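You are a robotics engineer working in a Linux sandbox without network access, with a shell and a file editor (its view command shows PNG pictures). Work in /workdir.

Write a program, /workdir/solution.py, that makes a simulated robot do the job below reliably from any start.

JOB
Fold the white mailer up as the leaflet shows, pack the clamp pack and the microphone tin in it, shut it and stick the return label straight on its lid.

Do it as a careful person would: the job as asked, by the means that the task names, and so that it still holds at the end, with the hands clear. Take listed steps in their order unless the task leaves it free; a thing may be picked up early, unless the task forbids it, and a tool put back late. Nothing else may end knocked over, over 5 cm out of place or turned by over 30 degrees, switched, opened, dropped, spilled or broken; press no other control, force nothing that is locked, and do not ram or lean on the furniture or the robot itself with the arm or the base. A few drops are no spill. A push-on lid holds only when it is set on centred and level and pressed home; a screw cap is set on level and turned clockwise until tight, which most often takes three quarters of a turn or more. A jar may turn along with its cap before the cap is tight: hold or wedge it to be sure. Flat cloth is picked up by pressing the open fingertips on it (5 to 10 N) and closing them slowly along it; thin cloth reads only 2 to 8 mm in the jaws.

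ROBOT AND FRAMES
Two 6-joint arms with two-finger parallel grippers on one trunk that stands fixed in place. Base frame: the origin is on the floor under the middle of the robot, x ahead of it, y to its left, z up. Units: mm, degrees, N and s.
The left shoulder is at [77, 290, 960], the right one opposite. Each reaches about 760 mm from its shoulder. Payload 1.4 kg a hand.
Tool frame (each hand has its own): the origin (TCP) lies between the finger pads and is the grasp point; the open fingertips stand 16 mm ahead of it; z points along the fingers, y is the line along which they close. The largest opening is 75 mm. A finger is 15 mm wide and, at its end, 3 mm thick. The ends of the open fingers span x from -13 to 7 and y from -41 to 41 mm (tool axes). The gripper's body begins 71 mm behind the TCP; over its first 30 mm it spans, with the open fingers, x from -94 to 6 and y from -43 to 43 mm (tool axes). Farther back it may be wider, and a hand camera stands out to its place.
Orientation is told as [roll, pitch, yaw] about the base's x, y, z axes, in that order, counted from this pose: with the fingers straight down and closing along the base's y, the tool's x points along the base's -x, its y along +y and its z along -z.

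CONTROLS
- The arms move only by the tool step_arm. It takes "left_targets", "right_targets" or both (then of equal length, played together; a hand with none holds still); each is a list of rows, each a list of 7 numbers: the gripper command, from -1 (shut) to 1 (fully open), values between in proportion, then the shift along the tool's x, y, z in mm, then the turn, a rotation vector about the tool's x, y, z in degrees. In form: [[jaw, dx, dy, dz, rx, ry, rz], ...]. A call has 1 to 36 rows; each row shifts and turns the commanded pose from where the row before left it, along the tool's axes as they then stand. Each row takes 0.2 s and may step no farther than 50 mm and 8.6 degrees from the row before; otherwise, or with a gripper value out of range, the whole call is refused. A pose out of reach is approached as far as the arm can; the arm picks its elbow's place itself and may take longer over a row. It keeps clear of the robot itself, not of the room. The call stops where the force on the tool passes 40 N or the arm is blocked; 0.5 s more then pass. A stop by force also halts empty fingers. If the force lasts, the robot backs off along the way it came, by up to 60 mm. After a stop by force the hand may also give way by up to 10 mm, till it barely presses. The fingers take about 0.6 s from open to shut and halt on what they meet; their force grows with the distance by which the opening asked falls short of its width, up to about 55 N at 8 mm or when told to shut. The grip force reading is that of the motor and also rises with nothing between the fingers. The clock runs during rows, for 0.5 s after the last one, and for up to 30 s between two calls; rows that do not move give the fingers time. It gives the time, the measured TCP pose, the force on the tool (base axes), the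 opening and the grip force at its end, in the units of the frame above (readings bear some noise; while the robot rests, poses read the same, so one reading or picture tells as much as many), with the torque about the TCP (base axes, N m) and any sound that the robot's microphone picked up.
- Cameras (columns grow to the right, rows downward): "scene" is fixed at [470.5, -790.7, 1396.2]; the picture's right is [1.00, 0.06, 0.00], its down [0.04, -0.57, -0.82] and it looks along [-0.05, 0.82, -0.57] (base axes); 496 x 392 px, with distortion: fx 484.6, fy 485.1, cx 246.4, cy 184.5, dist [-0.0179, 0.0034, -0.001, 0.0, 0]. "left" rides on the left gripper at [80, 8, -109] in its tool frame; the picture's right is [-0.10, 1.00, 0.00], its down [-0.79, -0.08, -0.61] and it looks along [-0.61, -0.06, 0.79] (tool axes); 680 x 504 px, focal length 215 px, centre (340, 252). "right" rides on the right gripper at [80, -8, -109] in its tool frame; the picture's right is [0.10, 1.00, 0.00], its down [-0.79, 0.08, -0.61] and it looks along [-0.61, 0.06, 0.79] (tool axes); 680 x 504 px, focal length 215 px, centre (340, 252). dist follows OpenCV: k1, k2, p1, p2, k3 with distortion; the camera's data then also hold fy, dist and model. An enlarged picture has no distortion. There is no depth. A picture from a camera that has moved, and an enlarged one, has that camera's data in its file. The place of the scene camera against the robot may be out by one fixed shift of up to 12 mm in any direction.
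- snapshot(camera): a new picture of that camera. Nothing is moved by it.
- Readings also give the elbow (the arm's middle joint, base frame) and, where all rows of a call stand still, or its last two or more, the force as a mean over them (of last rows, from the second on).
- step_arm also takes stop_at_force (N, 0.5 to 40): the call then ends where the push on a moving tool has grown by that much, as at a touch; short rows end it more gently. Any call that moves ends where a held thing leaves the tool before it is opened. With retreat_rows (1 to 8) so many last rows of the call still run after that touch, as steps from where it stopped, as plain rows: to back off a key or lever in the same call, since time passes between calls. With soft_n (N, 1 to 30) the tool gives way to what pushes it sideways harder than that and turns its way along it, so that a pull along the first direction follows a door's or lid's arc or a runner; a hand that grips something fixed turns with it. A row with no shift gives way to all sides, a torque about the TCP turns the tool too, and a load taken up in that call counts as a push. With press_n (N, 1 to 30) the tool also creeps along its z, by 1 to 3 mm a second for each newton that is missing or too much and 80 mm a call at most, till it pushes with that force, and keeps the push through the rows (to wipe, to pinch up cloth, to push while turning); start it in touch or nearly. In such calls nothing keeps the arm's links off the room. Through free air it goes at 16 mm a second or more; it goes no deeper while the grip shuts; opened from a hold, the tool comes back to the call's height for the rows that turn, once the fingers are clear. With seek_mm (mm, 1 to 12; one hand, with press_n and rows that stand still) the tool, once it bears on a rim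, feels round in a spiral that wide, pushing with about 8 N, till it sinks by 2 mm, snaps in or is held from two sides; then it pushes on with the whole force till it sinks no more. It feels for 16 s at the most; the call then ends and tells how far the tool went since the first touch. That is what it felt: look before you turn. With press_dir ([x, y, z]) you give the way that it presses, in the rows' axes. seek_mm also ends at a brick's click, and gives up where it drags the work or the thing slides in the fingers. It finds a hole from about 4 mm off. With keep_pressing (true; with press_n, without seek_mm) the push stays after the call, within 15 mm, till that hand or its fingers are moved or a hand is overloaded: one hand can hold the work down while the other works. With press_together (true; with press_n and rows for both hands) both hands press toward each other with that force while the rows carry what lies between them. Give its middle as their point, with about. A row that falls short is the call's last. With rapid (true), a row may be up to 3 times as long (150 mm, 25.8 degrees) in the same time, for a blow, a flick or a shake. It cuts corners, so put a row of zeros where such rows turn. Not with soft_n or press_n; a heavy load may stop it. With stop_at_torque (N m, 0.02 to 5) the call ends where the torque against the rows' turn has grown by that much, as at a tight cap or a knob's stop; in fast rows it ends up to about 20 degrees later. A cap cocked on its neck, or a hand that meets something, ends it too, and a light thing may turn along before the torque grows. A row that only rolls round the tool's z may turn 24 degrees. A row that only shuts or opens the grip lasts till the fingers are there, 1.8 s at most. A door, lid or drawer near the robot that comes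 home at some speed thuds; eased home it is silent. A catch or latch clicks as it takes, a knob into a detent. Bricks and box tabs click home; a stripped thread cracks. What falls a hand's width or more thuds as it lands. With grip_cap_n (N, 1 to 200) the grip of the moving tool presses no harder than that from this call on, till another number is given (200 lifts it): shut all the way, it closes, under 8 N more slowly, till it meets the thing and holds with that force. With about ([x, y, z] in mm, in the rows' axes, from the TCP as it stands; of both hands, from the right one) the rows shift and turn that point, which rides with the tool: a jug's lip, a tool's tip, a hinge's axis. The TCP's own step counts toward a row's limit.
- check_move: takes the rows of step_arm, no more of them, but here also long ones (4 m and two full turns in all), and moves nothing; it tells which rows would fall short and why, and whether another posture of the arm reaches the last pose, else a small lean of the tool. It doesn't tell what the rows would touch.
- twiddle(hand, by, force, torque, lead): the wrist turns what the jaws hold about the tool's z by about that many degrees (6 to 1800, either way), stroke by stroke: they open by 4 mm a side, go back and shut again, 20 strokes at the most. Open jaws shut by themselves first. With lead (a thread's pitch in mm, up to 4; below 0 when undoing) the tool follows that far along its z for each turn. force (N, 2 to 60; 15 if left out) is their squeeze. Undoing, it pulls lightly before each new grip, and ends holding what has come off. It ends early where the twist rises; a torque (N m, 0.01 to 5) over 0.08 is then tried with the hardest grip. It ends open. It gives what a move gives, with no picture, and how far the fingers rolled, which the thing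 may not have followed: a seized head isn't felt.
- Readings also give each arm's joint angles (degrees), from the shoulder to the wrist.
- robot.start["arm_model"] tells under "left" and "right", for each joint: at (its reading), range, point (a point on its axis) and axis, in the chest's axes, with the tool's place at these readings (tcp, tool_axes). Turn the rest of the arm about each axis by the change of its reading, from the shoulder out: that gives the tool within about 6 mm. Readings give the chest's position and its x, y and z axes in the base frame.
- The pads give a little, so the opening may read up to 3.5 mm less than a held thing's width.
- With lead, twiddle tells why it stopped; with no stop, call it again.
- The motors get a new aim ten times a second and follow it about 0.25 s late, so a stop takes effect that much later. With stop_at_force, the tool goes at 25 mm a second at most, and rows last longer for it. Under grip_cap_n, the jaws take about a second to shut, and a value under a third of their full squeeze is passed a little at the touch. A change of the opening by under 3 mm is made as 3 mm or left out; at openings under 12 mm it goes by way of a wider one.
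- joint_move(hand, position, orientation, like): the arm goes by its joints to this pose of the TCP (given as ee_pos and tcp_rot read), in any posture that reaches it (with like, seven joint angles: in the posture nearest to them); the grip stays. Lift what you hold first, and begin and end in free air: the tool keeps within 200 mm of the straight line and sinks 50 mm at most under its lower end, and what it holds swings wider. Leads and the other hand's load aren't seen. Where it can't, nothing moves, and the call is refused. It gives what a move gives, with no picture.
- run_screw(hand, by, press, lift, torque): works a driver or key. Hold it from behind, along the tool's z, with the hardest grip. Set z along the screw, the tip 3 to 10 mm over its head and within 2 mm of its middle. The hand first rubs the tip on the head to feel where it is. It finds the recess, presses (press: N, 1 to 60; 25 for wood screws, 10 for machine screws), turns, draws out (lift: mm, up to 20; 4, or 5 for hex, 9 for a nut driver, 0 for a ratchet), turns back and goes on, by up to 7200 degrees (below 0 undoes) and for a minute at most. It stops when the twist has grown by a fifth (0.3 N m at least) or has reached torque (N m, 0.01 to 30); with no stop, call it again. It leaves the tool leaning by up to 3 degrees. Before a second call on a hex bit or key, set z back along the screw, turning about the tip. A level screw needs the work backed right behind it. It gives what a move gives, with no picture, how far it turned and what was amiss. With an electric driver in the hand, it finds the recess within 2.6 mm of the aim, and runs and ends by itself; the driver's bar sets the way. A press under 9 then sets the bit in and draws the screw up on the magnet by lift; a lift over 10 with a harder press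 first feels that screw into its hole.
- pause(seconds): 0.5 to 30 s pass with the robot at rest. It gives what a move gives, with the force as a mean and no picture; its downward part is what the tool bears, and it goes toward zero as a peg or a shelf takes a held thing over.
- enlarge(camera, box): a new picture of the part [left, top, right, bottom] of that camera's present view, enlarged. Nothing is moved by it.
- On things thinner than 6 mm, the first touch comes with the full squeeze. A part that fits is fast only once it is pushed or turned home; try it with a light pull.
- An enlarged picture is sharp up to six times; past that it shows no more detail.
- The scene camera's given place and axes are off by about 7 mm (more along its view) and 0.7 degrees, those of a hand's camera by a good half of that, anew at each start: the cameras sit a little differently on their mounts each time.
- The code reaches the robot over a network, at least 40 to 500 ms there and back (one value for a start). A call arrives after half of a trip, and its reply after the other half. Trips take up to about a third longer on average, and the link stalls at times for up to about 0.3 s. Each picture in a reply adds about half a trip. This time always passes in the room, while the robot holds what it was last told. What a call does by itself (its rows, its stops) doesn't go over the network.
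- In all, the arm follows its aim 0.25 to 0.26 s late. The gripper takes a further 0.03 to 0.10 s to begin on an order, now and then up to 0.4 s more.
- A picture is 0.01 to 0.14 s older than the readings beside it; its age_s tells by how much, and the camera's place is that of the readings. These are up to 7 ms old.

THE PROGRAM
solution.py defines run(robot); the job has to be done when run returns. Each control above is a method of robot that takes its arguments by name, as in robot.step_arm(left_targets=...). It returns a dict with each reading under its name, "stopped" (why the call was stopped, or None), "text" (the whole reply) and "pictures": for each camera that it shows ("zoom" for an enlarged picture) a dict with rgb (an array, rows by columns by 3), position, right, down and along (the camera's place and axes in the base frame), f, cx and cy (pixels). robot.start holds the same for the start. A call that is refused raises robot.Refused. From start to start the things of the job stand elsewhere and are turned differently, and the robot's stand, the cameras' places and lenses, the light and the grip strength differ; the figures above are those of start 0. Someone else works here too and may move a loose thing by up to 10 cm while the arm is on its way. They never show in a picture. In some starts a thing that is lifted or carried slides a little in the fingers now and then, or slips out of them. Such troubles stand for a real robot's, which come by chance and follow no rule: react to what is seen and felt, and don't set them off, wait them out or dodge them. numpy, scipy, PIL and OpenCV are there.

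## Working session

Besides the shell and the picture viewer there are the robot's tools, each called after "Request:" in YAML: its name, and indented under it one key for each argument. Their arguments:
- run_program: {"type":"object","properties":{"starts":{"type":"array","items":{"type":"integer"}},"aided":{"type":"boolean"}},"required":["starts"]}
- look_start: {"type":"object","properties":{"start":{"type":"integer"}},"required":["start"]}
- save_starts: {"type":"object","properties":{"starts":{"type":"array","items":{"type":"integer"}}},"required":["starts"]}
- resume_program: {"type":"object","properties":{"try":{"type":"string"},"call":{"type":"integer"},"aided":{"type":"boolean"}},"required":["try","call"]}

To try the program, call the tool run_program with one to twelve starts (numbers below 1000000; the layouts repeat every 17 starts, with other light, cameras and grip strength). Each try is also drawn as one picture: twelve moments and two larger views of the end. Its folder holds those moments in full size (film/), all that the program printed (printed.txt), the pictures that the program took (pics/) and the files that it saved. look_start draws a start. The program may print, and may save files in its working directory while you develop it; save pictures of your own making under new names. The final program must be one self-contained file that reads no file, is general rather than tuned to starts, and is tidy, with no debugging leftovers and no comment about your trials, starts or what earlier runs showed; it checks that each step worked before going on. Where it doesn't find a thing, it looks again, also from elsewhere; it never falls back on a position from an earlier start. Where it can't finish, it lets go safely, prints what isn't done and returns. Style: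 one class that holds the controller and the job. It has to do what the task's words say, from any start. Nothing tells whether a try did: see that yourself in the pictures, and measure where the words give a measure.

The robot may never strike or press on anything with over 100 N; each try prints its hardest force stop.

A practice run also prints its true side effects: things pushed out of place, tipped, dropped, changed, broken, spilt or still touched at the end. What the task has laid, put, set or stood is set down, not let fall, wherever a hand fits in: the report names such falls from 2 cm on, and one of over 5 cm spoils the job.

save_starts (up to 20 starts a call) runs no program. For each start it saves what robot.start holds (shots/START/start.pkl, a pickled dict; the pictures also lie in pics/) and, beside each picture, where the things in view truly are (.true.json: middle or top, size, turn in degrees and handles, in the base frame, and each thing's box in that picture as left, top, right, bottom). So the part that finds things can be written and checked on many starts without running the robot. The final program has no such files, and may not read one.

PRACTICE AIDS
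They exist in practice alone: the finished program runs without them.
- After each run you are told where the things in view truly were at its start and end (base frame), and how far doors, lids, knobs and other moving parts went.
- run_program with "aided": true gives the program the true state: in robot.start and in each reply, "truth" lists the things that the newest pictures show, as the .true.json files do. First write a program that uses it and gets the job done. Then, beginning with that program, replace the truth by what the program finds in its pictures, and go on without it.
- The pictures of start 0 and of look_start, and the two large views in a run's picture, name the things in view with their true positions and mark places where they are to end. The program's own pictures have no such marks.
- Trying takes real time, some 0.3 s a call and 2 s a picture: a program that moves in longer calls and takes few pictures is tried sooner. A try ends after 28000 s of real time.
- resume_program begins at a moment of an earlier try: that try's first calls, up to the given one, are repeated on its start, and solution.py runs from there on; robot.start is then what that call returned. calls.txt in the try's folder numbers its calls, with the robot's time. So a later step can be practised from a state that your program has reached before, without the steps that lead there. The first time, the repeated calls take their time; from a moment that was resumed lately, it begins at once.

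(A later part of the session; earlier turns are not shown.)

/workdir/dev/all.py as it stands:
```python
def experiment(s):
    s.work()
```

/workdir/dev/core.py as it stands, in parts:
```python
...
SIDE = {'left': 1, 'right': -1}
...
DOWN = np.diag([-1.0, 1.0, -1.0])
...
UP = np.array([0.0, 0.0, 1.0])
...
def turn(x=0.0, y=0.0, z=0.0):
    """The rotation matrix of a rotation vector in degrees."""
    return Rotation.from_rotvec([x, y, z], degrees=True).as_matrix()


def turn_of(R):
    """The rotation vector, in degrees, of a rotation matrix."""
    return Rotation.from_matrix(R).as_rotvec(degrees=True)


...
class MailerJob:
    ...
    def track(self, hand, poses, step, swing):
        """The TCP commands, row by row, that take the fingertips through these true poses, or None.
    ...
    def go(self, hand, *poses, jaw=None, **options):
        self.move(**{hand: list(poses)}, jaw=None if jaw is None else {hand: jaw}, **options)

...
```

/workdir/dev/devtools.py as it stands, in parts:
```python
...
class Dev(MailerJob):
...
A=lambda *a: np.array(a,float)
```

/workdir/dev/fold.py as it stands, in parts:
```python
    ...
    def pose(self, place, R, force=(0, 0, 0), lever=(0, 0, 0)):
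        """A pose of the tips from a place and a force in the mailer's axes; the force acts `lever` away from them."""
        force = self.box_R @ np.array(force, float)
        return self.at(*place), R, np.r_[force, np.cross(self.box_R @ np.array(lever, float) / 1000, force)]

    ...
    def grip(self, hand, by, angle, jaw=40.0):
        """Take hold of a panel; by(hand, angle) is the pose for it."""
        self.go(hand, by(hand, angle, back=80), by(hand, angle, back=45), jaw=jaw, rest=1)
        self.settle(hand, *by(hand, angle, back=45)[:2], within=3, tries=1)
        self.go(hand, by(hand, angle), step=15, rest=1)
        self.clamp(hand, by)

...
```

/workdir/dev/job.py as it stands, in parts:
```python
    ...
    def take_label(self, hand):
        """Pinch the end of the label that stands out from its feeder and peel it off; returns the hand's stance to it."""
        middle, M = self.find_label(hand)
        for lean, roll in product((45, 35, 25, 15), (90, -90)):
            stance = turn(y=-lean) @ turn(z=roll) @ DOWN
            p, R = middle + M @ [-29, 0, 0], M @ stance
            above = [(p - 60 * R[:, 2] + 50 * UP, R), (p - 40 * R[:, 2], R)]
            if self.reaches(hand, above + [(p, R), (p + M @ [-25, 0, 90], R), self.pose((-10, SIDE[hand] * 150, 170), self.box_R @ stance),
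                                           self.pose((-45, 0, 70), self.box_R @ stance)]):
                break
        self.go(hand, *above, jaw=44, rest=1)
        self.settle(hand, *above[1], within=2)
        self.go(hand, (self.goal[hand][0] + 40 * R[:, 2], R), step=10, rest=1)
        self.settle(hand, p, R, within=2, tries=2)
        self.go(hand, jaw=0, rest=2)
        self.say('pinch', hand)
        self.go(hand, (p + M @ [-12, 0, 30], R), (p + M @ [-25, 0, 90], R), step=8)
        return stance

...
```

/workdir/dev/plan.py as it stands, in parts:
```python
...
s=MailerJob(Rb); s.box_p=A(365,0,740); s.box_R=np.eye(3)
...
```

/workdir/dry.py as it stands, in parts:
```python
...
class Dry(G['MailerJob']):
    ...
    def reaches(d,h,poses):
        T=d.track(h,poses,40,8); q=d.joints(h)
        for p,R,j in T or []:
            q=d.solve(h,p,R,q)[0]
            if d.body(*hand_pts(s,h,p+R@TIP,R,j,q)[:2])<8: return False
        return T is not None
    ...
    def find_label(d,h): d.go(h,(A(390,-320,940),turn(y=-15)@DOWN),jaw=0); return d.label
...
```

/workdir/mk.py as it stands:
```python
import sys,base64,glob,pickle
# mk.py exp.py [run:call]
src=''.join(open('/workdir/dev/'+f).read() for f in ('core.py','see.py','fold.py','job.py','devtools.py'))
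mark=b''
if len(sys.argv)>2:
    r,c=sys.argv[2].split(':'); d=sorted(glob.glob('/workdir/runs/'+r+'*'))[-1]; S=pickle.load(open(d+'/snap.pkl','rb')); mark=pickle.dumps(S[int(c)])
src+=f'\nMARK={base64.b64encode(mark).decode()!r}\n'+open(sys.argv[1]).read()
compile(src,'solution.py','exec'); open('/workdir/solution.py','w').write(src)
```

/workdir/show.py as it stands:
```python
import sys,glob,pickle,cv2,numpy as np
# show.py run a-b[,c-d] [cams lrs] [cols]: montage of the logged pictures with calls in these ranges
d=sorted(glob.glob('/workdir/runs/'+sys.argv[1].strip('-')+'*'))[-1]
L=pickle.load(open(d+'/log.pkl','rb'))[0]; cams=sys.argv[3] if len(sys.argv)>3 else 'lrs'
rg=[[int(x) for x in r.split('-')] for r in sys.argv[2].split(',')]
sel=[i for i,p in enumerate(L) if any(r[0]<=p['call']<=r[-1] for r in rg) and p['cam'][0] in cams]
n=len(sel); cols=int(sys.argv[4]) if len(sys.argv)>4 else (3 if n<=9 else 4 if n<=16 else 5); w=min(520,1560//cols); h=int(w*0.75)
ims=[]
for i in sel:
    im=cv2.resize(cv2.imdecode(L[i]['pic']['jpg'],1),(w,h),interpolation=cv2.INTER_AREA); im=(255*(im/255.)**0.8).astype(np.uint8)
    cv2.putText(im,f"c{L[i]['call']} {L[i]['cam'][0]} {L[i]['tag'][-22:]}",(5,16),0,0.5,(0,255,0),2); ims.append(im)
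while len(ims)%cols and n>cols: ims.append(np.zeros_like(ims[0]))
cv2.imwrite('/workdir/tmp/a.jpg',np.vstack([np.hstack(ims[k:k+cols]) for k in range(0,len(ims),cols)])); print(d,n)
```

```bash
cd /workdir; cat > tmp/t.py <<'E'
def experiment(s):
    out=[]
    m,M=s.find_label('right'); g=s.goal['right']
    for lean in (45,40,35,30,25):
        o=[]
        for roll in (90,-90):
          for skew in (-24,-16,-8,0,8,16,24,32):
            st=turn(x=-skew*roll/90)@turn(z=roll)@DOWN; p,R=m+M@[-29,0,0],M@turn(y=-lean)@st; st=turn(y=-45)@st
            if s.reaches('right',[(p-30*R[:,2]+40*UP,R),(p,R),(p+M@[-5,0,80],R),(A(378,-120,900),st),(A(376,25,885),st),(A(343,25,810),st)]): o.append((roll//90,skew))
        out.append((lean,o))
        if len(o)>1: break
    print(s.k,m[:2],round(turn_of(M)[2]),out)
E
python3 dry.py 1,4,8,10,11,12,13,15,16 -99 tmp/t.py
```

```text
1 [ 355. -299.] -2 [(45, [(1, 8), (1, 16), (1, 24)])]
4 [ 565. -445.] 14 [(45, [(1, 8), (1, 16), (1, 24)])]
8 [ 311. -373.] -21 [(45, [(1, 16), (1, 24)])]
10 [ 330. -317.] 22 [(45, []), (40, []), (35, []), (30, [(1, 8), (1, 24)])]
11 [ 330. -316.] -32 [(45, [(1, 8), (1, 16), (1, 24)])]
12 [ 355. -312.] -6 [(45, [(1, 8), (1, 16), (1, 24)])]
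13 [ 417. -395.] 21 [(45, [(1, 24)]), (40, [(1, 24)]), (35, [(1, 24)]), (30, [(1, 24)]), (25, [(1, 24)])]
15 [ 360. -398.] 15 [(45, []), (40, []), (35, [(1, 16), (1, 24)])]
16 [ 298. -301.] 2 [(45, []), (40, []), (35, [(1, 24)]), (30, [(1, 8), (1, 16), (1, 24)])]
```

```bash
cd /workdir; python3 - <<'E'
def rep(a,b):
    global t
    assert a in t,a
    t=t.replace(a,b)
t=open('dev/fold.py').read()
rep("        self.go(hand, by(hand, angle, back=80), by(hand, angle, back=45), jaw=jaw, rest=1)\n","        way = [by(hand, angle, back=back) for back in (80, 45)]\n        self.go(hand, *(way if self.track(hand, way, 40, 8) else way[1:]), jaw=jaw, rest=1)\n")
open('dev/fold.py','w').write(t)
t=open('dev/job.py').read()
a=t.index("        for lean, roll in product((45, 35, 25, 15)"); b=t.index("        self.go(hand, *above, jaw=44")
t=t[:a]+'''        for lean, skew in product((45, 38, 30, 22), (0, 12, 24, 32)):
            stance = turn(x=-skew) @ turn(z=90) @ DOWN
            p, R, along = middle + M @ [-29, 0, 0], M @ turn(y=-lean) @ stance, M @ turn(y=-lean) @ -UP
            above, stance = [(p - 30 * along + 40 * UP, R), (p - 30 * along, R)], turn(y=-45) @ stance
            if self.reaches(hand, above + [(p, R), (p + M @ [-5, 0, 80], R), self.pose((-10, SIDE[hand] * 150, 170), self.box_R @ stance),
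                                           self.pose((-45, 0, 70), self.box_R @ stance)]):
                break
'''+t[b:]
rep("self.goal[hand][0] + 40 * R[:, 2]","self.goal[hand][0] + 30 * along")
rep("(p + M @ [-12, 0, 30], R), (p + M @ [-25, 0, 90], R), step=8","(p + M @ [-3, 0, 30], R), (p + M @ [-5, 0, 80], R), step=8")
open('dev/job.py','w').write(t)
E
time python3 dry.py all 2
```

```text
flap:1174 l:Lo x17 2..2
stick_label:1029 l:lid x17 -0..1
raise_front hold:580 ltray 6:-9 13:-2
raise_front hold:580 ltin 6:-1
raise_front lift:584 ltray 6:-2
square_blank steer:608 lboard 10:0
back_ear crease_ear:765 rfeeder 10:-4 12:2
close_side roll_side:829 lboard 10:1
close_side roll_side:831 lboard 10:1
raise_front:671 rfeeder 12:-1
raise_front:673 rfeeder 12:-1
back_ear crease_ear:763 rfeeder 12:-3
stick_label:1029 l:B 15:-1
fold_ear sweep:564 rfeeder 16:1
real	1m18.235s
user	1m17.876s
sys	0m0.370s
```

```bash
cd /workdir
python3 mk.py dev/all.py
```

```text
(no output)
```

Request:
run_program:
  starts: [1,5,10,13]
  aided: true

```text
start 1: the program ran to its end; ended at 475 s after 362 calls; force stops 0; side effects: none; picture: runs/080_start1/film.png
truly, at the start (base frame, mm): white mailer middle [376.0, 15.0, 741.0], turned -129.0 degrees; clamp pack middle [419.0, 340.0, 752.0], turned 113.0 degrees; white mailer inside top [379.0, 13.0, 743.0], turned -129.0 degrees; microphone tin middle [328.0, 309.0, 752.0], turned 109.0 degrees; return label middle [355.0, -299.0, 815.0], turned -92.0 degrees; white mailer right outer wall middle [305.0, -72.0, 741.0], turned to -0.0 degrees (shut 90.0, open 0.0); white mailer right wall top middle [285.0, -97.0, 741.0], turned to -0.0 degrees (shut 90.0, open 0.0); white mailer right front ear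 middle [250.0, -15.0, 741.0], turned to -0.0 degrees (shut 90.0, open 0.0); white mailer right inner wall middle [266.0, -121.0, 741.0], turned to -0.0 degrees (shut 90.0, open 0.0); loan tray middle [373.0, 324.0, 744.0], turned 109.0 degrees; white mailer right back ear middle [372.0, -114.0, 741.0], turned to 0.0 degrees (shut 90.0, open 0.0); white mailer front wall middle [314.0, 65.0, 741.0], turned to 0.0 degrees (shut 90.0, open 0.0); white mailer left front ear middle [379.0, 144.0, 741.0], turned to -0.0 degrees (shut 90.0, open 0.0); white mailer back wall middle [438.0, -35.0, 741.0], turned to -0.0 degrees (shut 90.0, open 0.0); white mailer left inner wall middle [486.0, 151.0, 741.0], turned to -0.0 degrees (shut 90.0, open 0.0); white mailer left wall top middle [466.0, 127.0, 741.0], turned to -0.0 degrees (shut 90.0, open 0.0)
truly, at the end (base frame, mm): white mailer middle [378.0, 55.0, 741.0], turned -87.0 degrees; clamp pack middle [392.0, 325.0, 752.0], turned 108.0 degrees; white mailer inside top [382.0, 56.0, 743.0], turned -87.0 degrees; microphone tin middle [328.0, 309.0, 752.0], turned 109.0 degrees; return label middle [355.0, -299.0, 815.0], turned -92.0 degrees; loan tray middle [373.0, 324.0, 744.0], turned 109.0 degrees; white mailer right lid wing middle [434.0, -35.0, 849.0], turned to 1.2 degrees (shut 90.0, open 0.0); white mailer right wall top middle [381.0, -25.0, 799.0], turned to 86.0 degrees (shut 90.0, open 0.0); white mailer right outer wall middle [381.0, -28.0, 770.0], turned to 89.5 degrees (shut 90.0, open 0.0); white mailer right inner wall middle [381.0, -21.0, 771.0], turned to 93.2 degrees (shut 90.0, open 0.0); label feeder middle [395.0, -301.0, 777.0], turned -92.0 degrees; white mailer right back ear middle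 [411.0, -23.0, 769.0], turned to 89.4 degrees (shut 90.0, open 0.0); white mailer left lid wing middle [426.0, 150.0, 849.0], turned to 1.3 degrees (shut 90.0, open 0.0); white mailer left back ear middle [403.0, 137.0, 769.0], turned to 89.4 degrees (shut 90.0, open 0.0); white mailer left outer wall middle [374.0, 139.0, 770.0], turned to 89.5 degrees (shut 90.0, open 0.0); white mailer left wall top middle [374.0, 135.0, 799.0], turned to 83.9 degrees (shut 90.0, open 0.0)
truly, parts that move: white mailer right outer wall turns from 90 (shut) to 0 (open) degrees: -0 at the start, -0 to 90.4 on the way, 89.5 at the end; white mailer right wall top turns from 90 (shut) to 0 (open) degrees: -0 at the start, -0 to 99.1 on the way, 86 at the end; white mailer right front ear turns from 90 (shut) to 0 (open) degrees: -0 at the start, -77.5 to 172 on the way, 89.4 at the end; white mailer right inner wall turns from 90 (shut) to 0 (open) degrees: -0 at the start, -0 to 109.1 on the way, 93.2 at the end; white mailer right back ear turns from 90 (shut) to 0 (open) degrees: 0 at the start, 0 to 169.9 on the way, 89.4 at the end; white mailer front wall turns from 90 (shut) to 0 (open) degrees: 0 at the start, 0 to 160.8 on the way, 90.5 at the end; white mailer left front ear turns from 90 (shut) to 0 (open) degrees: -0 at the start, -77.5 to 172 on the way, 89.4 at the end; white mailer back wall turns from 90 (shut) to 0 (open) degrees: -0 at the start, -0.1 to 89.1 on the way, 89.1 at the end

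start 5: the program ran to its end; ended at 1031 s after 565 calls; force stops 0; side effects: none; picture: runs/080_start5/film.png
truly, at the start (base frame, mm): white mailer middle [481.0, -60.0, 741.0], turned -90.0 degrees; clamp pack middle [450.0, 314.0, 752.0], turned -139.0 degrees; white mailer inside top [485.0, -60.0, 743.0], turned -90.0 degrees; microphone tin middle [507.0, 237.0, 752.0], turned -143.0 degrees; return label middle [531.0, -323.0, 815.0], turned -118.0 degrees; white mailer right front ear middle [403.0, -163.0, 741.0], turned to -0.0 degrees (shut 90.0, open 0.0); white mailer front wall middle [402.0, -60.0, 741.0], turned to 0.0 degrees (shut 90.0, open 0.0); white mailer left front ear middle [403.0, 42.0, 741.0], turned to -0.0 degrees (shut 90.0, open 0.0); white mailer left inner wall middle [481.0, 115.0, 741.0], turned to -0.0 degrees (shut 90.0, open 0.0); white mailer left wall top middle [481.0, 84.0, 741.0], turned to -0.0 degrees (shut 90.0, open 0.0); loan tray middle [478.0, 276.0, 744.0], turned -143.0 degrees; white mailer left outer wall middle [481.0, 52.0, 741.0], turned to -0.0 degrees (shut 90.0, open 0.0); white mailer right outer wall middle [481.0, -172.0, 741.0], turned to -0.0 degrees (shut 90.0, open 0.0); white mailer right wall top middle [481.0, -204.0, 741.0], turned to -0.0 degrees (shut 90.0, open 0.0); white mailer right inner wall middle [481.0, -235.0, 741.0], turned to -0.0 degrees (shut 90.0, open 0.0); white mailer left back ear middle [560.0, 42.0, 741.0], turned to 0.0 degrees (shut 90.0, open 0.0)
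truly, at the end (base frame, mm): white mailer middle [378.0, 50.0, 741.0], turned -85.0 degrees; clamp pack middle [375.0, 20.0, 751.0], turned -176.0 degrees; white mailer inside top [382.0, 50.0, 743.0], turned -85.0 degrees; microphone tin middle [366.0, 74.0, 751.0], turned -133.0 degrees; return label middle [375.0, 49.0, 798.0], turned -85.0 degrees; white mailer left wall top middle [372.0, 130.0, 799.0], turned to 80.9 degrees (shut 90.0, open 0.0); white mailer right wall top middle [385.0, -30.0, 799.0], turned to 82.5 degrees (shut 90.0, open 0.0); white mailer left outer wall middle [371.0, 133.0, 770.0], turned to 89.6 degrees (shut 90.0, open 0.0); white mailer right outer wall middle [385.0, -33.0, 770.0], turned to 89.6 degrees (shut 90.0, open 0.0); white mailer left front ear middle [342.0, 127.0, 769.0], turned to 89.4 degrees (shut 90.0, open 0.0); white mailer left inner wall middle [372.0, 126.0, 772.0], turned to 98.3 degrees (shut 90.0, open 0.0); white mailer left lid wing middle [373.0, 121.0, 776.0], turned to 92.6 degrees (shut 90.0, open 0.0); white mailer right inner wall middle [384.0, -26.0, 772.0], turned to 96.7 degrees (shut 90.0, open 0.0); white mailer right front ear middle [355.0, -32.0, 769.0], turned to 89.4 degrees (shut 90.0, open 0.0); white mailer right lid wing middle [385.0, -21.0, 776.0], turned to 92.2 degrees (shut 90.0, open 0.0); white mailer right back ear middle [413.0, -28.0, 768.0], turned to 89.5 degrees (shut 90.0, open 0.0)
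truly, parts that move: white mailer right front ear turns from 90 (shut) to 0 (open) degrees: -0 at the start, -76.9 to 172 on the way, 89.4 at the end; white mailer front wall turns from 90 (shut) to 0 (open) degrees: 0 at the start, 0 to 160.6 on the way, 89.3 at the end; white mailer left front ear turns from 90 (shut) to 0 (open) degrees: -0 at the start, -76.9 to 172 on the way, 89.4 at the end; white mailer left inner wall turns from 90 (shut) to 0 (open) degrees: -0 at the start, -0 to 109.3 on the way, 98.3 at the end; white mailer left wall top turns from 90 (shut) to 0 (open) degrees: -0 at the start, -0 to 98.8 on the way, 80.9 at the end; white mailer left outer wall turns from 90 (shut) to 0 (open) degrees: -0 at the start, -0.1 to 90.6 on the way, 89.6 at the end; white mailer right outer wall turns from 90 (shut) to 0 (open) degrees: -0 at the start, -0 to 90.4 on the way, 89.6 at the end; white mailer right wall top turns from 90 (shut) to 0 (open) degrees: -0 at the start, -0 to 98.2 on the way, 82.5 at the end

start 10: the program ran to its end; ended at 465 s after 345 calls; force stops 0; side effects: ml box right side is still touched; ml box right inner is still touched; ml box front is still touched; picture: runs/080_start10/film.png
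truly, at the start (base frame, mm): white mailer middle [249.0, 96.0, 741.0], turned -105.0 degrees; clamp pack middle [449.0, 230.0, 752.0], turned -3.0 degrees; white mailer inside top [253.0, 95.0, 743.0], turned -105.0 degrees; microphone tin middle [461.0, 325.0, 752.0], turned -7.0 degrees; return label middle [330.0, -317.0, 815.0], turned -68.0 degrees; white mailer right back ear middle [299.0, -23.0, 741.0], turned to 0.0 degrees (shut 90.0, open 0.0); white mailer right outer wall middle [221.0, -13.0, 741.0], turned to -0.0 degrees (shut 90.0, open 0.0); white mailer right wall top middle [213.0, -43.0, 741.0], turned to -0.0 degrees (shut 90.0, open 0.0); white mailer right inner wall middle [205.0, -73.0, 741.0], turned to -0.0 degrees (shut 90.0, open 0.0); white mailer right lid wing middle [379.0, -34.0, 741.0], turned to 0.0 degrees (shut 90.0, open 0.0); white mailer back wall middle [326.0, 76.0, 741.0], turned to -0.0 degrees (shut 90.0, open 0.0); white mailer left wall top middle [285.0, 235.0, 741.0], turned to -0.0 degrees (shut 90.0, open 0.0); white mailer right front ear middle [147.0, 17.0, 741.0], turned to -0.0 degrees (shut 90.0, open 0.0); white mailer left inner wall middle [293.0, 265.0, 741.0], turned to -0.0 degrees (shut 90.0, open 0.0); white mailer left outer wall middle [277.0, 204.0, 741.0], turned to -0.0 degrees (shut 90.0, open 0.0); white mailer left back ear middle [351.0, 175.0, 741.0], turned to 0.0 degrees (shut 90.0, open 0.0)
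truly, at the end (base frame, mm): white mailer middle [386.0, 41.0, 742.0], turned -90.0 degrees; clamp pack middle [479.0, 229.0, 752.0], turned 8.0 degrees; white mailer inside top [390.0, 41.0, 744.0], turned -90.0 degrees; microphone tin middle [473.0, 325.0, 752.0], turned 5.0 degrees; return label middle [330.0, -317.0, 815.0], turned -68.0 degrees; white mailer left front ear middle [356.0, 121.0, 769.0], turned to 89.4 degrees (shut 90.0, open 0.0); white mailer right front ear middle [357.0, -38.0, 769.0], turned to 93.1 degrees (shut 90.0, open 0.0); white mailer right inner wall middle [386.0, -20.0, 775.0], turned to 46.9 degrees (shut 90.0, open 0.0); white mailer left outer wall middle [386.0, 124.0, 771.0], turned to 89.5 degrees (shut 90.0, open 0.0); white mailer left inner wall middle [386.0, 117.0, 772.0], turned to 96.7 degrees (shut 90.0, open 0.0); white mailer right outer wall middle [386.0, -42.0, 771.0], turned to 90.4 degrees (shut 90.0, open 0.0); white mailer right wall top middle [386.0, -38.0, 799.0], turned to 99.0 degrees (shut 90.0, open 0.0); white mailer left wall top middle [385.0, 121.0, 800.0], turned to 82.5 degrees (shut 90.0, open 0.0); white mailer left back ear middle [416.0, 121.0, 770.0], turned to 89.4 degrees (shut 90.0, open 0.0); white mailer right back ear middle [416.0, -39.0, 770.0], turned to 90.0 degrees (shut 90.0, open 0.0); white mailer front wall middle [334.0, 41.0, 770.0], turned to 89.1 degrees (shut 90.0, open 0.0)
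truly, parts that move: white mailer right back ear turns from 90 (shut) to 0 (open) degrees: 0 at the start, 0 to 171.9 on the way, 90 at the end; white mailer right outer wall turns from 90 (shut) to 0 (open) degrees: -0 at the start, -0 to 90.4 on the way, 90.4 at the end; white mailer right wall top turns from 90 (shut) to 0 (open) degrees: -0 at the start, -0 to 99.1 on the way, 99 at the end; white mailer right inner wall turns from 90 (shut) to 0 (open) degrees: -0 at the start, -0 to 46.9 on the way, 46.9 at the end; white mailer right lid wing turns from 90 (shut) to 0 (open) degrees: 0 at the start, 0 to 1.2 on the way, 1.2 at the end; white mailer back wall turns from 90 (shut) to 0 (open) degrees: -0 at the start, -0.4 to 88.1 on the way, 87.9 at the end; white mailer left wall top turns from 90 (shut) to 0 (open) degrees: -0 at the start, -0 to 98.6 on the way, 82.5 at the end; white mailer right front ear turns from 90 (shut) to 0 (open) degrees: -0 at the start, -76.8 to 172 on the way, 93.1 at the end

start 13: the program ran to its end; ended at 856 s after 574 calls; force stops 0; side effects: none; picture: runs/080_start13/film.png
truly, at the start (base frame, mm): white mailer middle [373.0, -50.0, 741.0], turned -129.0 degrees; clamp pack middle [486.0, 287.0, 752.0], turned 93.0 degrees; white mailer inside top [377.0, -53.0, 743.0], turned -129.0 degrees; microphone tin middle [390.0, 289.0, 752.0], turned 89.0 degrees; return label middle [417.0, -395.0, 815.0], turned -69.0 degrees; white mailer right outer wall middle [303.0, -137.0, 741.0], turned to -0.0 degrees (shut 90.0, open 0.0); white mailer right wall top middle [282.0, -162.0, 741.0], turned to -0.0 degrees (shut 90.0, open 0.0); white mailer left front ear middle [377.0, 79.0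, 741.0], turned to -0.0 degrees (shut 90.0, open 0.0); white mailer right front ear middle [248.0, -80.0, 741.0], turned to -0.0 degrees (shut 90.0, open 0.0); white mailer right back ear middle [370.0, -179.0, 741.0], turned to 0.0 degrees (shut 90.0, open 0.0); white mailer right inner wall middle [263.0, -186.0, 741.0], turned to -0.0 degrees (shut 90.0, open 0.0); white mailer front wall middle [312.0, 0.0, 741.0], turned to 0.0 degrees (shut 90.0, open 0.0); white mailer back wall middle [436.0, -101.0, 741.0], turned to -0.0 degrees (shut 90.0, open 0.0); white mailer left outer wall middle [444.0, 36.0, 741.0], turned to -0.0 degrees (shut 90.0, open 0.0); white mailer left wall top middle [464.0, 61.0, 741.0], turned to -0.0 degrees (shut 90.0, open 0.0); white mailer right lid wing middle [438.0, -223.0, 741.0], turned to 0.0 degrees (shut 90.0, open 0.0)
truly, at the end (base frame, mm): white mailer middle [336.0, 49.0, 741.0], turned -76.0 degrees; clamp pack middle [340.0, 21.0, 751.0], turned 101.0 degrees; white mailer inside top [340.0, 50.0, 743.0], turned -76.0 degrees; microphone tin middle [329.0, 80.0, 751.0], turned 101.0 degrees; return label middle [350.0, 46.0, 828.0], turned -76.0 degrees; white mailer right wall top middle [355.0, -29.0, 798.0], turned to 92.6 degrees (shut 90.0, open 0.0); white mailer right lid wing middle [351.0, -21.0, 812.0], turned to 91.3 degrees (shut 90.0, open 0.0); white mailer left wall top middle [317.0, 127.0, 799.0], turned to 83.8 degrees (shut 90.0, open 0.0); white mailer left lid wing middle [317.0, 118.0, 812.0], turned to 91.3 degrees (shut 90.0, open 0.0); loan tray middle [438.0, 288.0, 744.0], turned 89.0 degrees; white mailer right outer wall middle [356.0, -32.0, 770.0], turned to 89.5 degrees (shut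 90.0, open 0.0); white mailer right back ear middle [383.0, -22.0, 768.0], turned to 89.5 degrees (shut 90.0, open 0.0); white mailer left outer wall middle [316.0, 130.0, 770.0], turned to 89.5 degrees (shut 90.0, open 0.0); white mailer right inner wall middle [354.0, -25.0, 771.0], turned to 86.6 degrees (shut 90.0, open 0.0); white mailer left inner wall middle [318.0, 123.0, 772.0], turned to 95.4 degrees (shut 90.0, open 0.0); white mailer lid middle [346.0, 52.0, 828.0], turned to 52.3 degrees (shut 90.0, open 0.0)
truly, parts that move: white mailer right outer wall turns from 90 (shut) to 0 (open) degrees: -0 at the start, -0 to 90.5 on the way, 89.5 at the end; white mailer right wall top turns from 90 (shut) to 0 (open) degrees: -0 at the start, -0 to 98.9 on the way, 92.6 at the end; white mailer left front ear turns from 90 (shut) to 0 (open) degrees: -0 at the start, -77.8 to 172 on the way, 89.5 at the end; white mailer right front ear turns from 90 (shut) to 0 (open) degrees: -0 at the start, -77.8 to 172 on the way, 89.5 at the end; white mailer right back ear turns from 90 (shut) to 0 (open) degrees: 0 at the start, 0 to 170.8 on the way, 89.5 at the end; white mailer right inner wall turns from 90 (shut) to 0 (open) degrees: -0 at the start, -0 to 108.6 on the way, 86.6 at the end; white mailer front wall turns from 90 (shut) to 0 (open) degrees: 0 at the start, 0 to 160.9 on the way, 90.6 at the end; white mailer back wall turns from 90 (shut) to 0 (open) degrees: -0 at the start, -1.2 to 91.4 on the way, 91.2 at the end
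```

```bash
cd /workdir; for k in 1 10; do echo "== $k"; grep -E "^ *[0-9]+ >|ERR|trouble|!|target|gauge|clicks" runs/080_start$k/lines.txt | sed -E 's/ [A-Z][A-Za-z]*=[-0-9]+//g; s/ (lid|flap)=[-0-9]+//g' | cut -c1-170; done; echo; tail -12 runs/080_start10/lines.txt | cut -c1-200; tail -3 runs/080_start1/lines.txt | cut -c1-200
```

```text
== 1
gauge -2.2 [  8.2 -12.9]
target [378.  -8. 740.] 15.0 from [384.2   2.1 740. ] -41.19443755487171
target [378.  -8. 740.] 15.0 from [376.8  -7.6 740. ] 0.8055624451282882
gauge -2.6 [  3.8 -17.2]
139 > front @379,-12,1  |box 0,0,2 y0 t0
164 > front @379,-12,1 |box 0,0,2 y0 t0
183 > left front ear @384,-12,1 |box 0,0,2 y0 t0
196 > left back ear @388,-8,1 |box 0,0,3 y0 t1
205 > left back ear @387,-8,1 |box 0,0,3 y0 t1
231 > right front ear @392,-8,2 |box 0,0,2 y0 t0
250 > right back ear @382,-9,0 |box 0,0,2 y0 t0
259 > right back ear @382,-9,0 |box 0,0,2 y0 t0
   ! 299 heard: click
clicks 1
307 > left outer @375,-4,0 |box 0,0,2 y0 t0
   ! 334 stopped in row 10 (right hand): the held thing left the tool; the commanded pose is now the measured one
   ! 341 heard: click
clicks 1
346 > right outer @384,37,0 |box 0,0,1 y0 t0
ERR the pack has been moved ['work:1202', 'pack:978', 'pick:969']
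== 10
gauge -0.4 [-0.3 -0.3]
target [375. -29. 740.] 12.0 from [248.7  95.7 740. ] -15.367013146047322
target [375. -29. 740.] 12.0 from [375.  -23.1 740. ] -0.3670131460473271
gauge -1.3 [-2.3 -3.6]
142 > front @379,-25,-0  |box 0,0,2 y0 t0
167 > front @379,-26,-0 |box 0,0,2 y0 t0
192 > left front ear @376,-4,-1 |box 0,0,2 y0 t0
205 > left back ear @379,0,-1 |box 0,0,3 y0 t1
220 > left back ear @364,-8,-0 |box 0,0,3 y0 t1
246 > right front ear @367,-7,-0 |box 0,0,2 y0 t0
259 > right back ear @368,-11,-1 |box 0,0,2 y0 t0
268 > right back ear @368,-11,-1 |box 0,0,2 y0 t0
   ! 303 stopped in row 10 (left hand): the held thing left the tool; the commanded pose is now the measured one
   ! 304 stopped in row 1 (left hand): the held thing left the tool; the commanded pose is now the measured one
   ! 306 heard: click
clicks 1
318 > left outer @386,11,-5 |box 0,0,3 y0 t1
   ! 344 right hand out of reach, approached as far as the arm can: row 12 (row 12: the arm would meet the other arm; short by 2.0 mm and 4
trouble with the right outer : right hand out of reach, approached as far as the arm can: row 12 (row 12: the arm would meet the other arm; short by 2.0 mm and 4.0 degree
344 trouble L(-5,85,32) d(3,-5,1) r(-1,-0,-0) F(-2,2,6) w9 R(-12,-64,29) d(0,0,0) r(0,0,0) F(-1,-2,3) w33 |box -0,5,2 y1 t1
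   ! 345 left hand out of reach, approached as far as the arm can: row 1 (row 1: the arm would meet the other arm; short by 19.0 mm and 4.0
ERR left hand out of reach, approached as far as the arm can: row 1 (row 1: the arm would meet the other arm; short by 19.0 mm and 4.0 degrees) ['work:1197', 'achieve:107

329 carried L(-1,81,34) d(-0,3,0) r(-0,-0,0) F(2,-2,-1) w9 F=89 B=88 LFe=90 RFe=94 LBe=90 Lo=90 Lt=83 Li=98 Lw=1 |box 1,-0,3 y-0 t1
334 tilted L(-3,96,32) d(5,-2,3) r(-1,-1,0) F(-1,-1,4) w9 F=89 B=88 LFe=89 LBe=89 Lo=90 Lt=83 Rt=1 Li=98 Ri=1 Lw=1 |box -1,8,35 y-1 t23
335 under R(-16,-166,78) d(-0,1,-1) r(-0,-0,-1) F(-2,-1,2) w0 F=89 B=88 LFe=89 LBe=89 Lo=90 Lt=83 Rt=1 Li=98 Ri=1 Lw=1 |box -1,8,35 y-1 t23
336 down R(-14,-140,60) d(-2,0,-4) r(-0,1,-0) F(1,-1,2) w0 F=89 LFe=90 RFe=94 LBe=90 RBe=83 Lo=90 Ro=41 Lt=83 Rt=6 Li=97 Ri=5 |box 4,-0,5 y0 t2
338 a R(-20,-77,97) d(4,0,2) r(0,-1,-1) F(-2,-2,2) w10 F=89 LFe=90 RFe=94 LBe=90 Lo=90 Ro=90 Lt=83 Rt=9 Li=98 Ri=8 Rw=1 |box 3,-0,3 y0 t1
342 b R(-16,-66,63) d(7,-2,-2) r(-1,-0,-1) F(-1,-4,6) w65 LFe=90 RFe=94 LBe=90 RBe=90 Lo=90 Ro=90 Lt=83 Rt=40 Li=98 Ri=13 Rw=1 |box -0,2,2 y0 t1
343 d R(-17,-69,42) d(8,-3,6) r(-1,-2,-1) F(1,-0,1) w29 F=89 LFe=90 RFe=94 LBe=90 RBe=90 Lo=90 Ro=90 Lt=83 Rt=99 Li=98 Ri=26 |box -0,5,2 y1 t1
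   ! 344 right hand out of reach, approached as far as the arm can: row 12 (row 12: the arm would meet the other arm; short by 2.0 mm and 4
trouble with the right outer : right hand out of reach, approached as far as the arm can: row 12 (row 12: the arm would meet the other arm; short by 2.0 mm and 4.0 degrees)
344 trouble L(-5,85,32) d(3,-5,1) r(-1,-0,-0) F(-2,2,6) w9 R(-12,-64,29) d(0,0,0) r(0,0,0) F(-1,-2,3) w33 F=89 LFe=90 RFe=94 LBe=90 RBe=90 Lo=90 Ro=90 Lt=83 Rt=99 Li=98 Ri=47 |box -0,5,2 y1 t1
   ! 345 left hand out of reach, approached as far as the arm can: row 1 (row 1: the arm would meet the other arm; short by 19.0 mm and 4.0
ERR left hand out of reach, approached as far as the arm can: row 1 (row 1: the arm would meet the other arm; short by 19.0 mm and 4.0 degrees) ['work:1197', 'achieve:1075', 'let_go:1062', 'go:249', '
   {'name': 'clamp pack', 'centre': [419.0, 340.0, 752.0], 'size': [56.0, 40.0, 17.0], 'yaw': 113.0, 'tilt': 0, 'foot_top_z': [744.0, 761.0]}
   {'name': 'clamp pack', 'centre': [392.0, 325.0, 752.0], 'size': [56.0, 40.0, 17.0], 'yaw': 108.0, 'tilt': 0, 'foot_top_z': [744.0, 761.0]}
ERR the pack has been moved ['work:1202', 'pack:978', 'pick:969']
```

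```bash
cd /workdir; sed -n '/> right wing/,$p' runs/080_start13/lines.txt | sed -E 's/ (LFe|RFe|LBe|RBe|Lo|Ro|Li|Ri|Lt|Rt)=[-0-9]+//g' | cut -c1-170 | head -42; echo ==5;  sed -n '/down R/,/laid/p' runs/080_start5/lines.txt | tail -16| sed -E 's/ (LFe|RFe|LBe|RBe|Lo|Ro|Li|Ri|Lt|Rt)=[-0-9]+//g' | cut -c1-170
```

```text
458 > right wing @386,42,1 F=91 B=90 lid=-1 Lw=91 |box 0,0,1 y0 t0
463 pushed R(39,-43,116) d(4,-2,-6) r(-2,-0,-1) F(-1,-2,3) w34 F=91 lid=-2 Rw=135 |box 0,1,1 y0 t0
464 flat R(47,-38,114) d(1,4,-4) r(-2,0,-1) F(-4,-3,2) w6 F=91 Rw=172 |box 0,1,2 y0 t0
   (not listed: ['right wing'] )
470 > right wing @386,43,1 F=91 B=90 lid=1 Lw=91 |box 0,0,1 y0 t0
477 gripped R(50,-49,178) d(1,3,-3) r(-2,-0,-1) F(1,0,2) w2 F=91 B=90 flap=-2 Lw=91 Rw=91 |box 0,0,1 y0 t0
478 bent R(56,-51,162) d(1,5,-3) r(-1,-0,-1) F(-1,-5,4) w2 F=91 lid=-10 flap=91 Lw=91 Rw=91 |box 0,0,1 y0 t0
486 > lid @386,43,1 F=91 B=89 lid=-1 Lw=91 |box 0,0,1 y0 t0
492 down R(44,-22,159) d(6,2,-1) r(-1,-2,-1) F(0,2,6) w44 F=91 B=90 lid=3 flap=91 Lw=91 Rw=91 |box 0,0,1 y0 t0
493 corner R(31,-22,148) d(6,-4,-5) r(-2,-1,-1) F(-3,-1,3) w27 F=91 B=90 lid=7 flap=110 Lw=91 Rw=91 |box 0,0,1 y0 t0
500 lid 22 R(11,-21,136) d(-1,-5,-6) r(-3,0,-1) F(-0,-2,4) w27 F=91 B=91 lid=18 flap=118 Lw=91 Rw=91 |box 0,0,1 y0 t0
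504 lid 45 R(-26,-24,101) d(13,-2,6) r(-2,-3,-2) F(1,2,3) w28 F=91 B=91 lid=56 flap=104 Lw=91 Rw=91 |box 1,-1,1 y0 t0
508 lid 68 R(-26,-17,94) d(1,-9,-17) r(-4,0,-1) F(-3,-1,10) w29 F=91 B=90 lid=61 flap=100 Lw=91 Rw=91 |box 8,4,1 y1 t0
512 taken L(17,43,81) d(-11,-1,-2) r(-1,2,-0) F(0,-0,4) w0 F=91 lid=61 flap=100 Lw=91 Rw=91 |box 0,0,1 y0 t0
513 out R(-65,-47,159) d(0,1,-0) r(-2,-1,-1) F(2,3,-0) w45 F=91 B=91 lid=67 flap=69 Lw=91 Rw=91 |box -0,-2,1 y1 t0
514 press L(7,45,62) d(-5,-3,-1) r(-1,1,-0) F(2,1,8) w0 F=91 B=91 lid=85 flap=59 Lw=91 Rw=91 |box -0,-2,1 y1 t0
515 press L(7,46,60) d(-5,-4,0) r(-1,1,-0) F(0,0,11) w0 F=91 B=91 lid=85 flap=55 Lw=91 Rw=91 |box -0,-2,1 y1 t0
516 press L(7,47,59) d(-5,-5,2) r(-2,1,-0) F(1,1,16) w0 F=91 B=91 lid=86 flap=52 Lw=91 Rw=91 |box -0,-2,1 y1 t0
   (not listed: ['lid'] )
522 > lid @390,44,6 Lw=91 Rw=91 |box 0,0,1 y0 t0
   {'name': 'return label', 'centre': [417.0, -395.0, 815.0], 'size': [60.0, 85.0, 0.0], 'yaw': -69.0, 'tilt': 0, 'foot_top_z': [814.0, 816.0]}
531 pinch R(-50,-455,87) d(-9,3,3) r(-1,1,-1) F(-1,1,1) w0 F=91 B=91 lid=50 flap=55 Lw=91 |box 0,0,1 y0 t0
   held [ 17.3   2.  -28.6] -82.0 51
542 laid R(-28,-0,80) d(-0,1,-16) r(-0,0,-1) F(-1,-0,4) w0 F=91 B=91 lid=85 flap=55 Lw=91 Rw=91 |box -4,5,1 y0 t0
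559 smooth L(0,-1,66) d(-0,1,-6) r(0,0,1) F(-0,1,9) w24 F=91 B=91 lid=85 flap=55 Lw=91 Rw=91 |box 1,-0,1 y0 t0
561 smooth L(15,-3,65) d(2,3,-5) r(0,0,1) F(-1,0,9) w24 F=91 B=91 lid=85 flap=55 Lw=91 Rw=91 |box 4,-0,1 y-1 t0
563 smooth L(33,-5,65) d(1,5,-5) r(1,0,1) F(1,-1,7) w24 F=91 B=91 lid=85 flap=55 Lw=91 Rw=91 |box 7,-1,1 y-2 t0
565 smooth L(-12,-2,65) d(-5,2,-5) r(0,1,0) F(1,-1,8) w24 F=91 B=91 lid=85 flap=55 Lw=91 Rw=91 |box -34,1,1 y5 t0
567 smooth L(-28,-1,65) d(-6,1,-5) r(0,1,0) F(-1,2,8) w24 F=91 B=91 lid=85 flap=55 Lw=91 Rw=91 |box -50,1,1 y7 t0
==5
484 down R(43,-22,153) d(7,2,5) r(-0,-2,-0) F(1,3,5) w44 F=90 B=90 lid=2 flap=104 Lw=93 Rw=92 |box 0,0,1 y0 t0
485 corner R(33,-21,144) d(4,-5,-0) r(-1,-1,-1) F(2,4,6) w26 F=90 lid=6 flap=121 Lw=93 Rw=92 |box 0,0,1 y0 t0
492 lid 22 R(13,-21,134) d(-3,-5,-4) r(-2,0,-1) F(3,3,6) w26 F=90 B=91 lid=18 flap=126 Lw=93 Rw=92 |box 0,0,1 y0 t0
496 lid 45 R(-17,-22,108) d(3,-4,-1) r(-1,-1,-1) F(0,2,5) w28 F=90 B=91 lid=47 flap=122 Lw=93 Rw=92 |box -1,0,1 y0 t0
500 lid 68 R(-33,-27,73) d(8,1,4) r(-1,-2,-1) F(-1,0,4) w30 F=90 B=91 lid=76 flap=105 Lw=93 Rw=92 |box 4,-3,1 y1 t0
504 taken L(-1,47,71) d(6,-5,8) r(-2,-2,0) F(-1,1,3) w0 F=90 lid=77 flap=104 Lw=93 Rw=92 |box -0,-1,1 y0 t0
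505 out R(-68,-49,134) d(-0,0,3) r(-0,-1,-0) F(2,1,-0) w45 F=89 B=91 lid=77 flap=100 Lw=93 |box -1,-1,1 y0 t0
506 press L(-2,47,56) d(3,-5,5) r(-2,-1,0) F(-1,1,6) w0 F=89 B=91 lid=92 flap=88 Lw=93 |box -1,0,1 y0 t0
507 press L(-2,48,56) d(4,-6,5) r(-2,-1,0) F(2,1,11) w0 F=89 B=91 lid=92 flap=88 Lw=93 |box -1,0,1 y0 t0
508 press L(-2,49,55) d(4,-7,6) r(-2,-1,0) F(1,0,15) w0 F=89 B=91 lid=92 flap=88 Lw=93 |box -1,0,1 y0 t0
   (not listed: ['lid'] )
514 > lid @385,33,2 Lw=93 Rw=92 |box 0,0,1 y0 t0
   {'name': 'return label', 'centre': [531.0, -323.0, 815.0], 'size': [60.0, 85.0, 0.0], 'yaw': -118.0, 'tilt': 0, 'foot_top_z': [814.0, 816.0]}
524 pinch R(99,-370,85) d(-3,2,-8) r(1,1,0) F(-3,2,4) w0 F=89 B=91 lid=92 flap=88 Lw=93 |box 0,0,1 y0 t0
   held [ 17.9  -4.9 -27. ] -85.0 50
533 laid R(-29,6,73) d(-1,-1,-8) r(-1,0,-0) F(-0,0,3) w0 F=89 lid=92 flap=88 Lw=93 Rw=92 |box -1,0,1 y-1 t0
```

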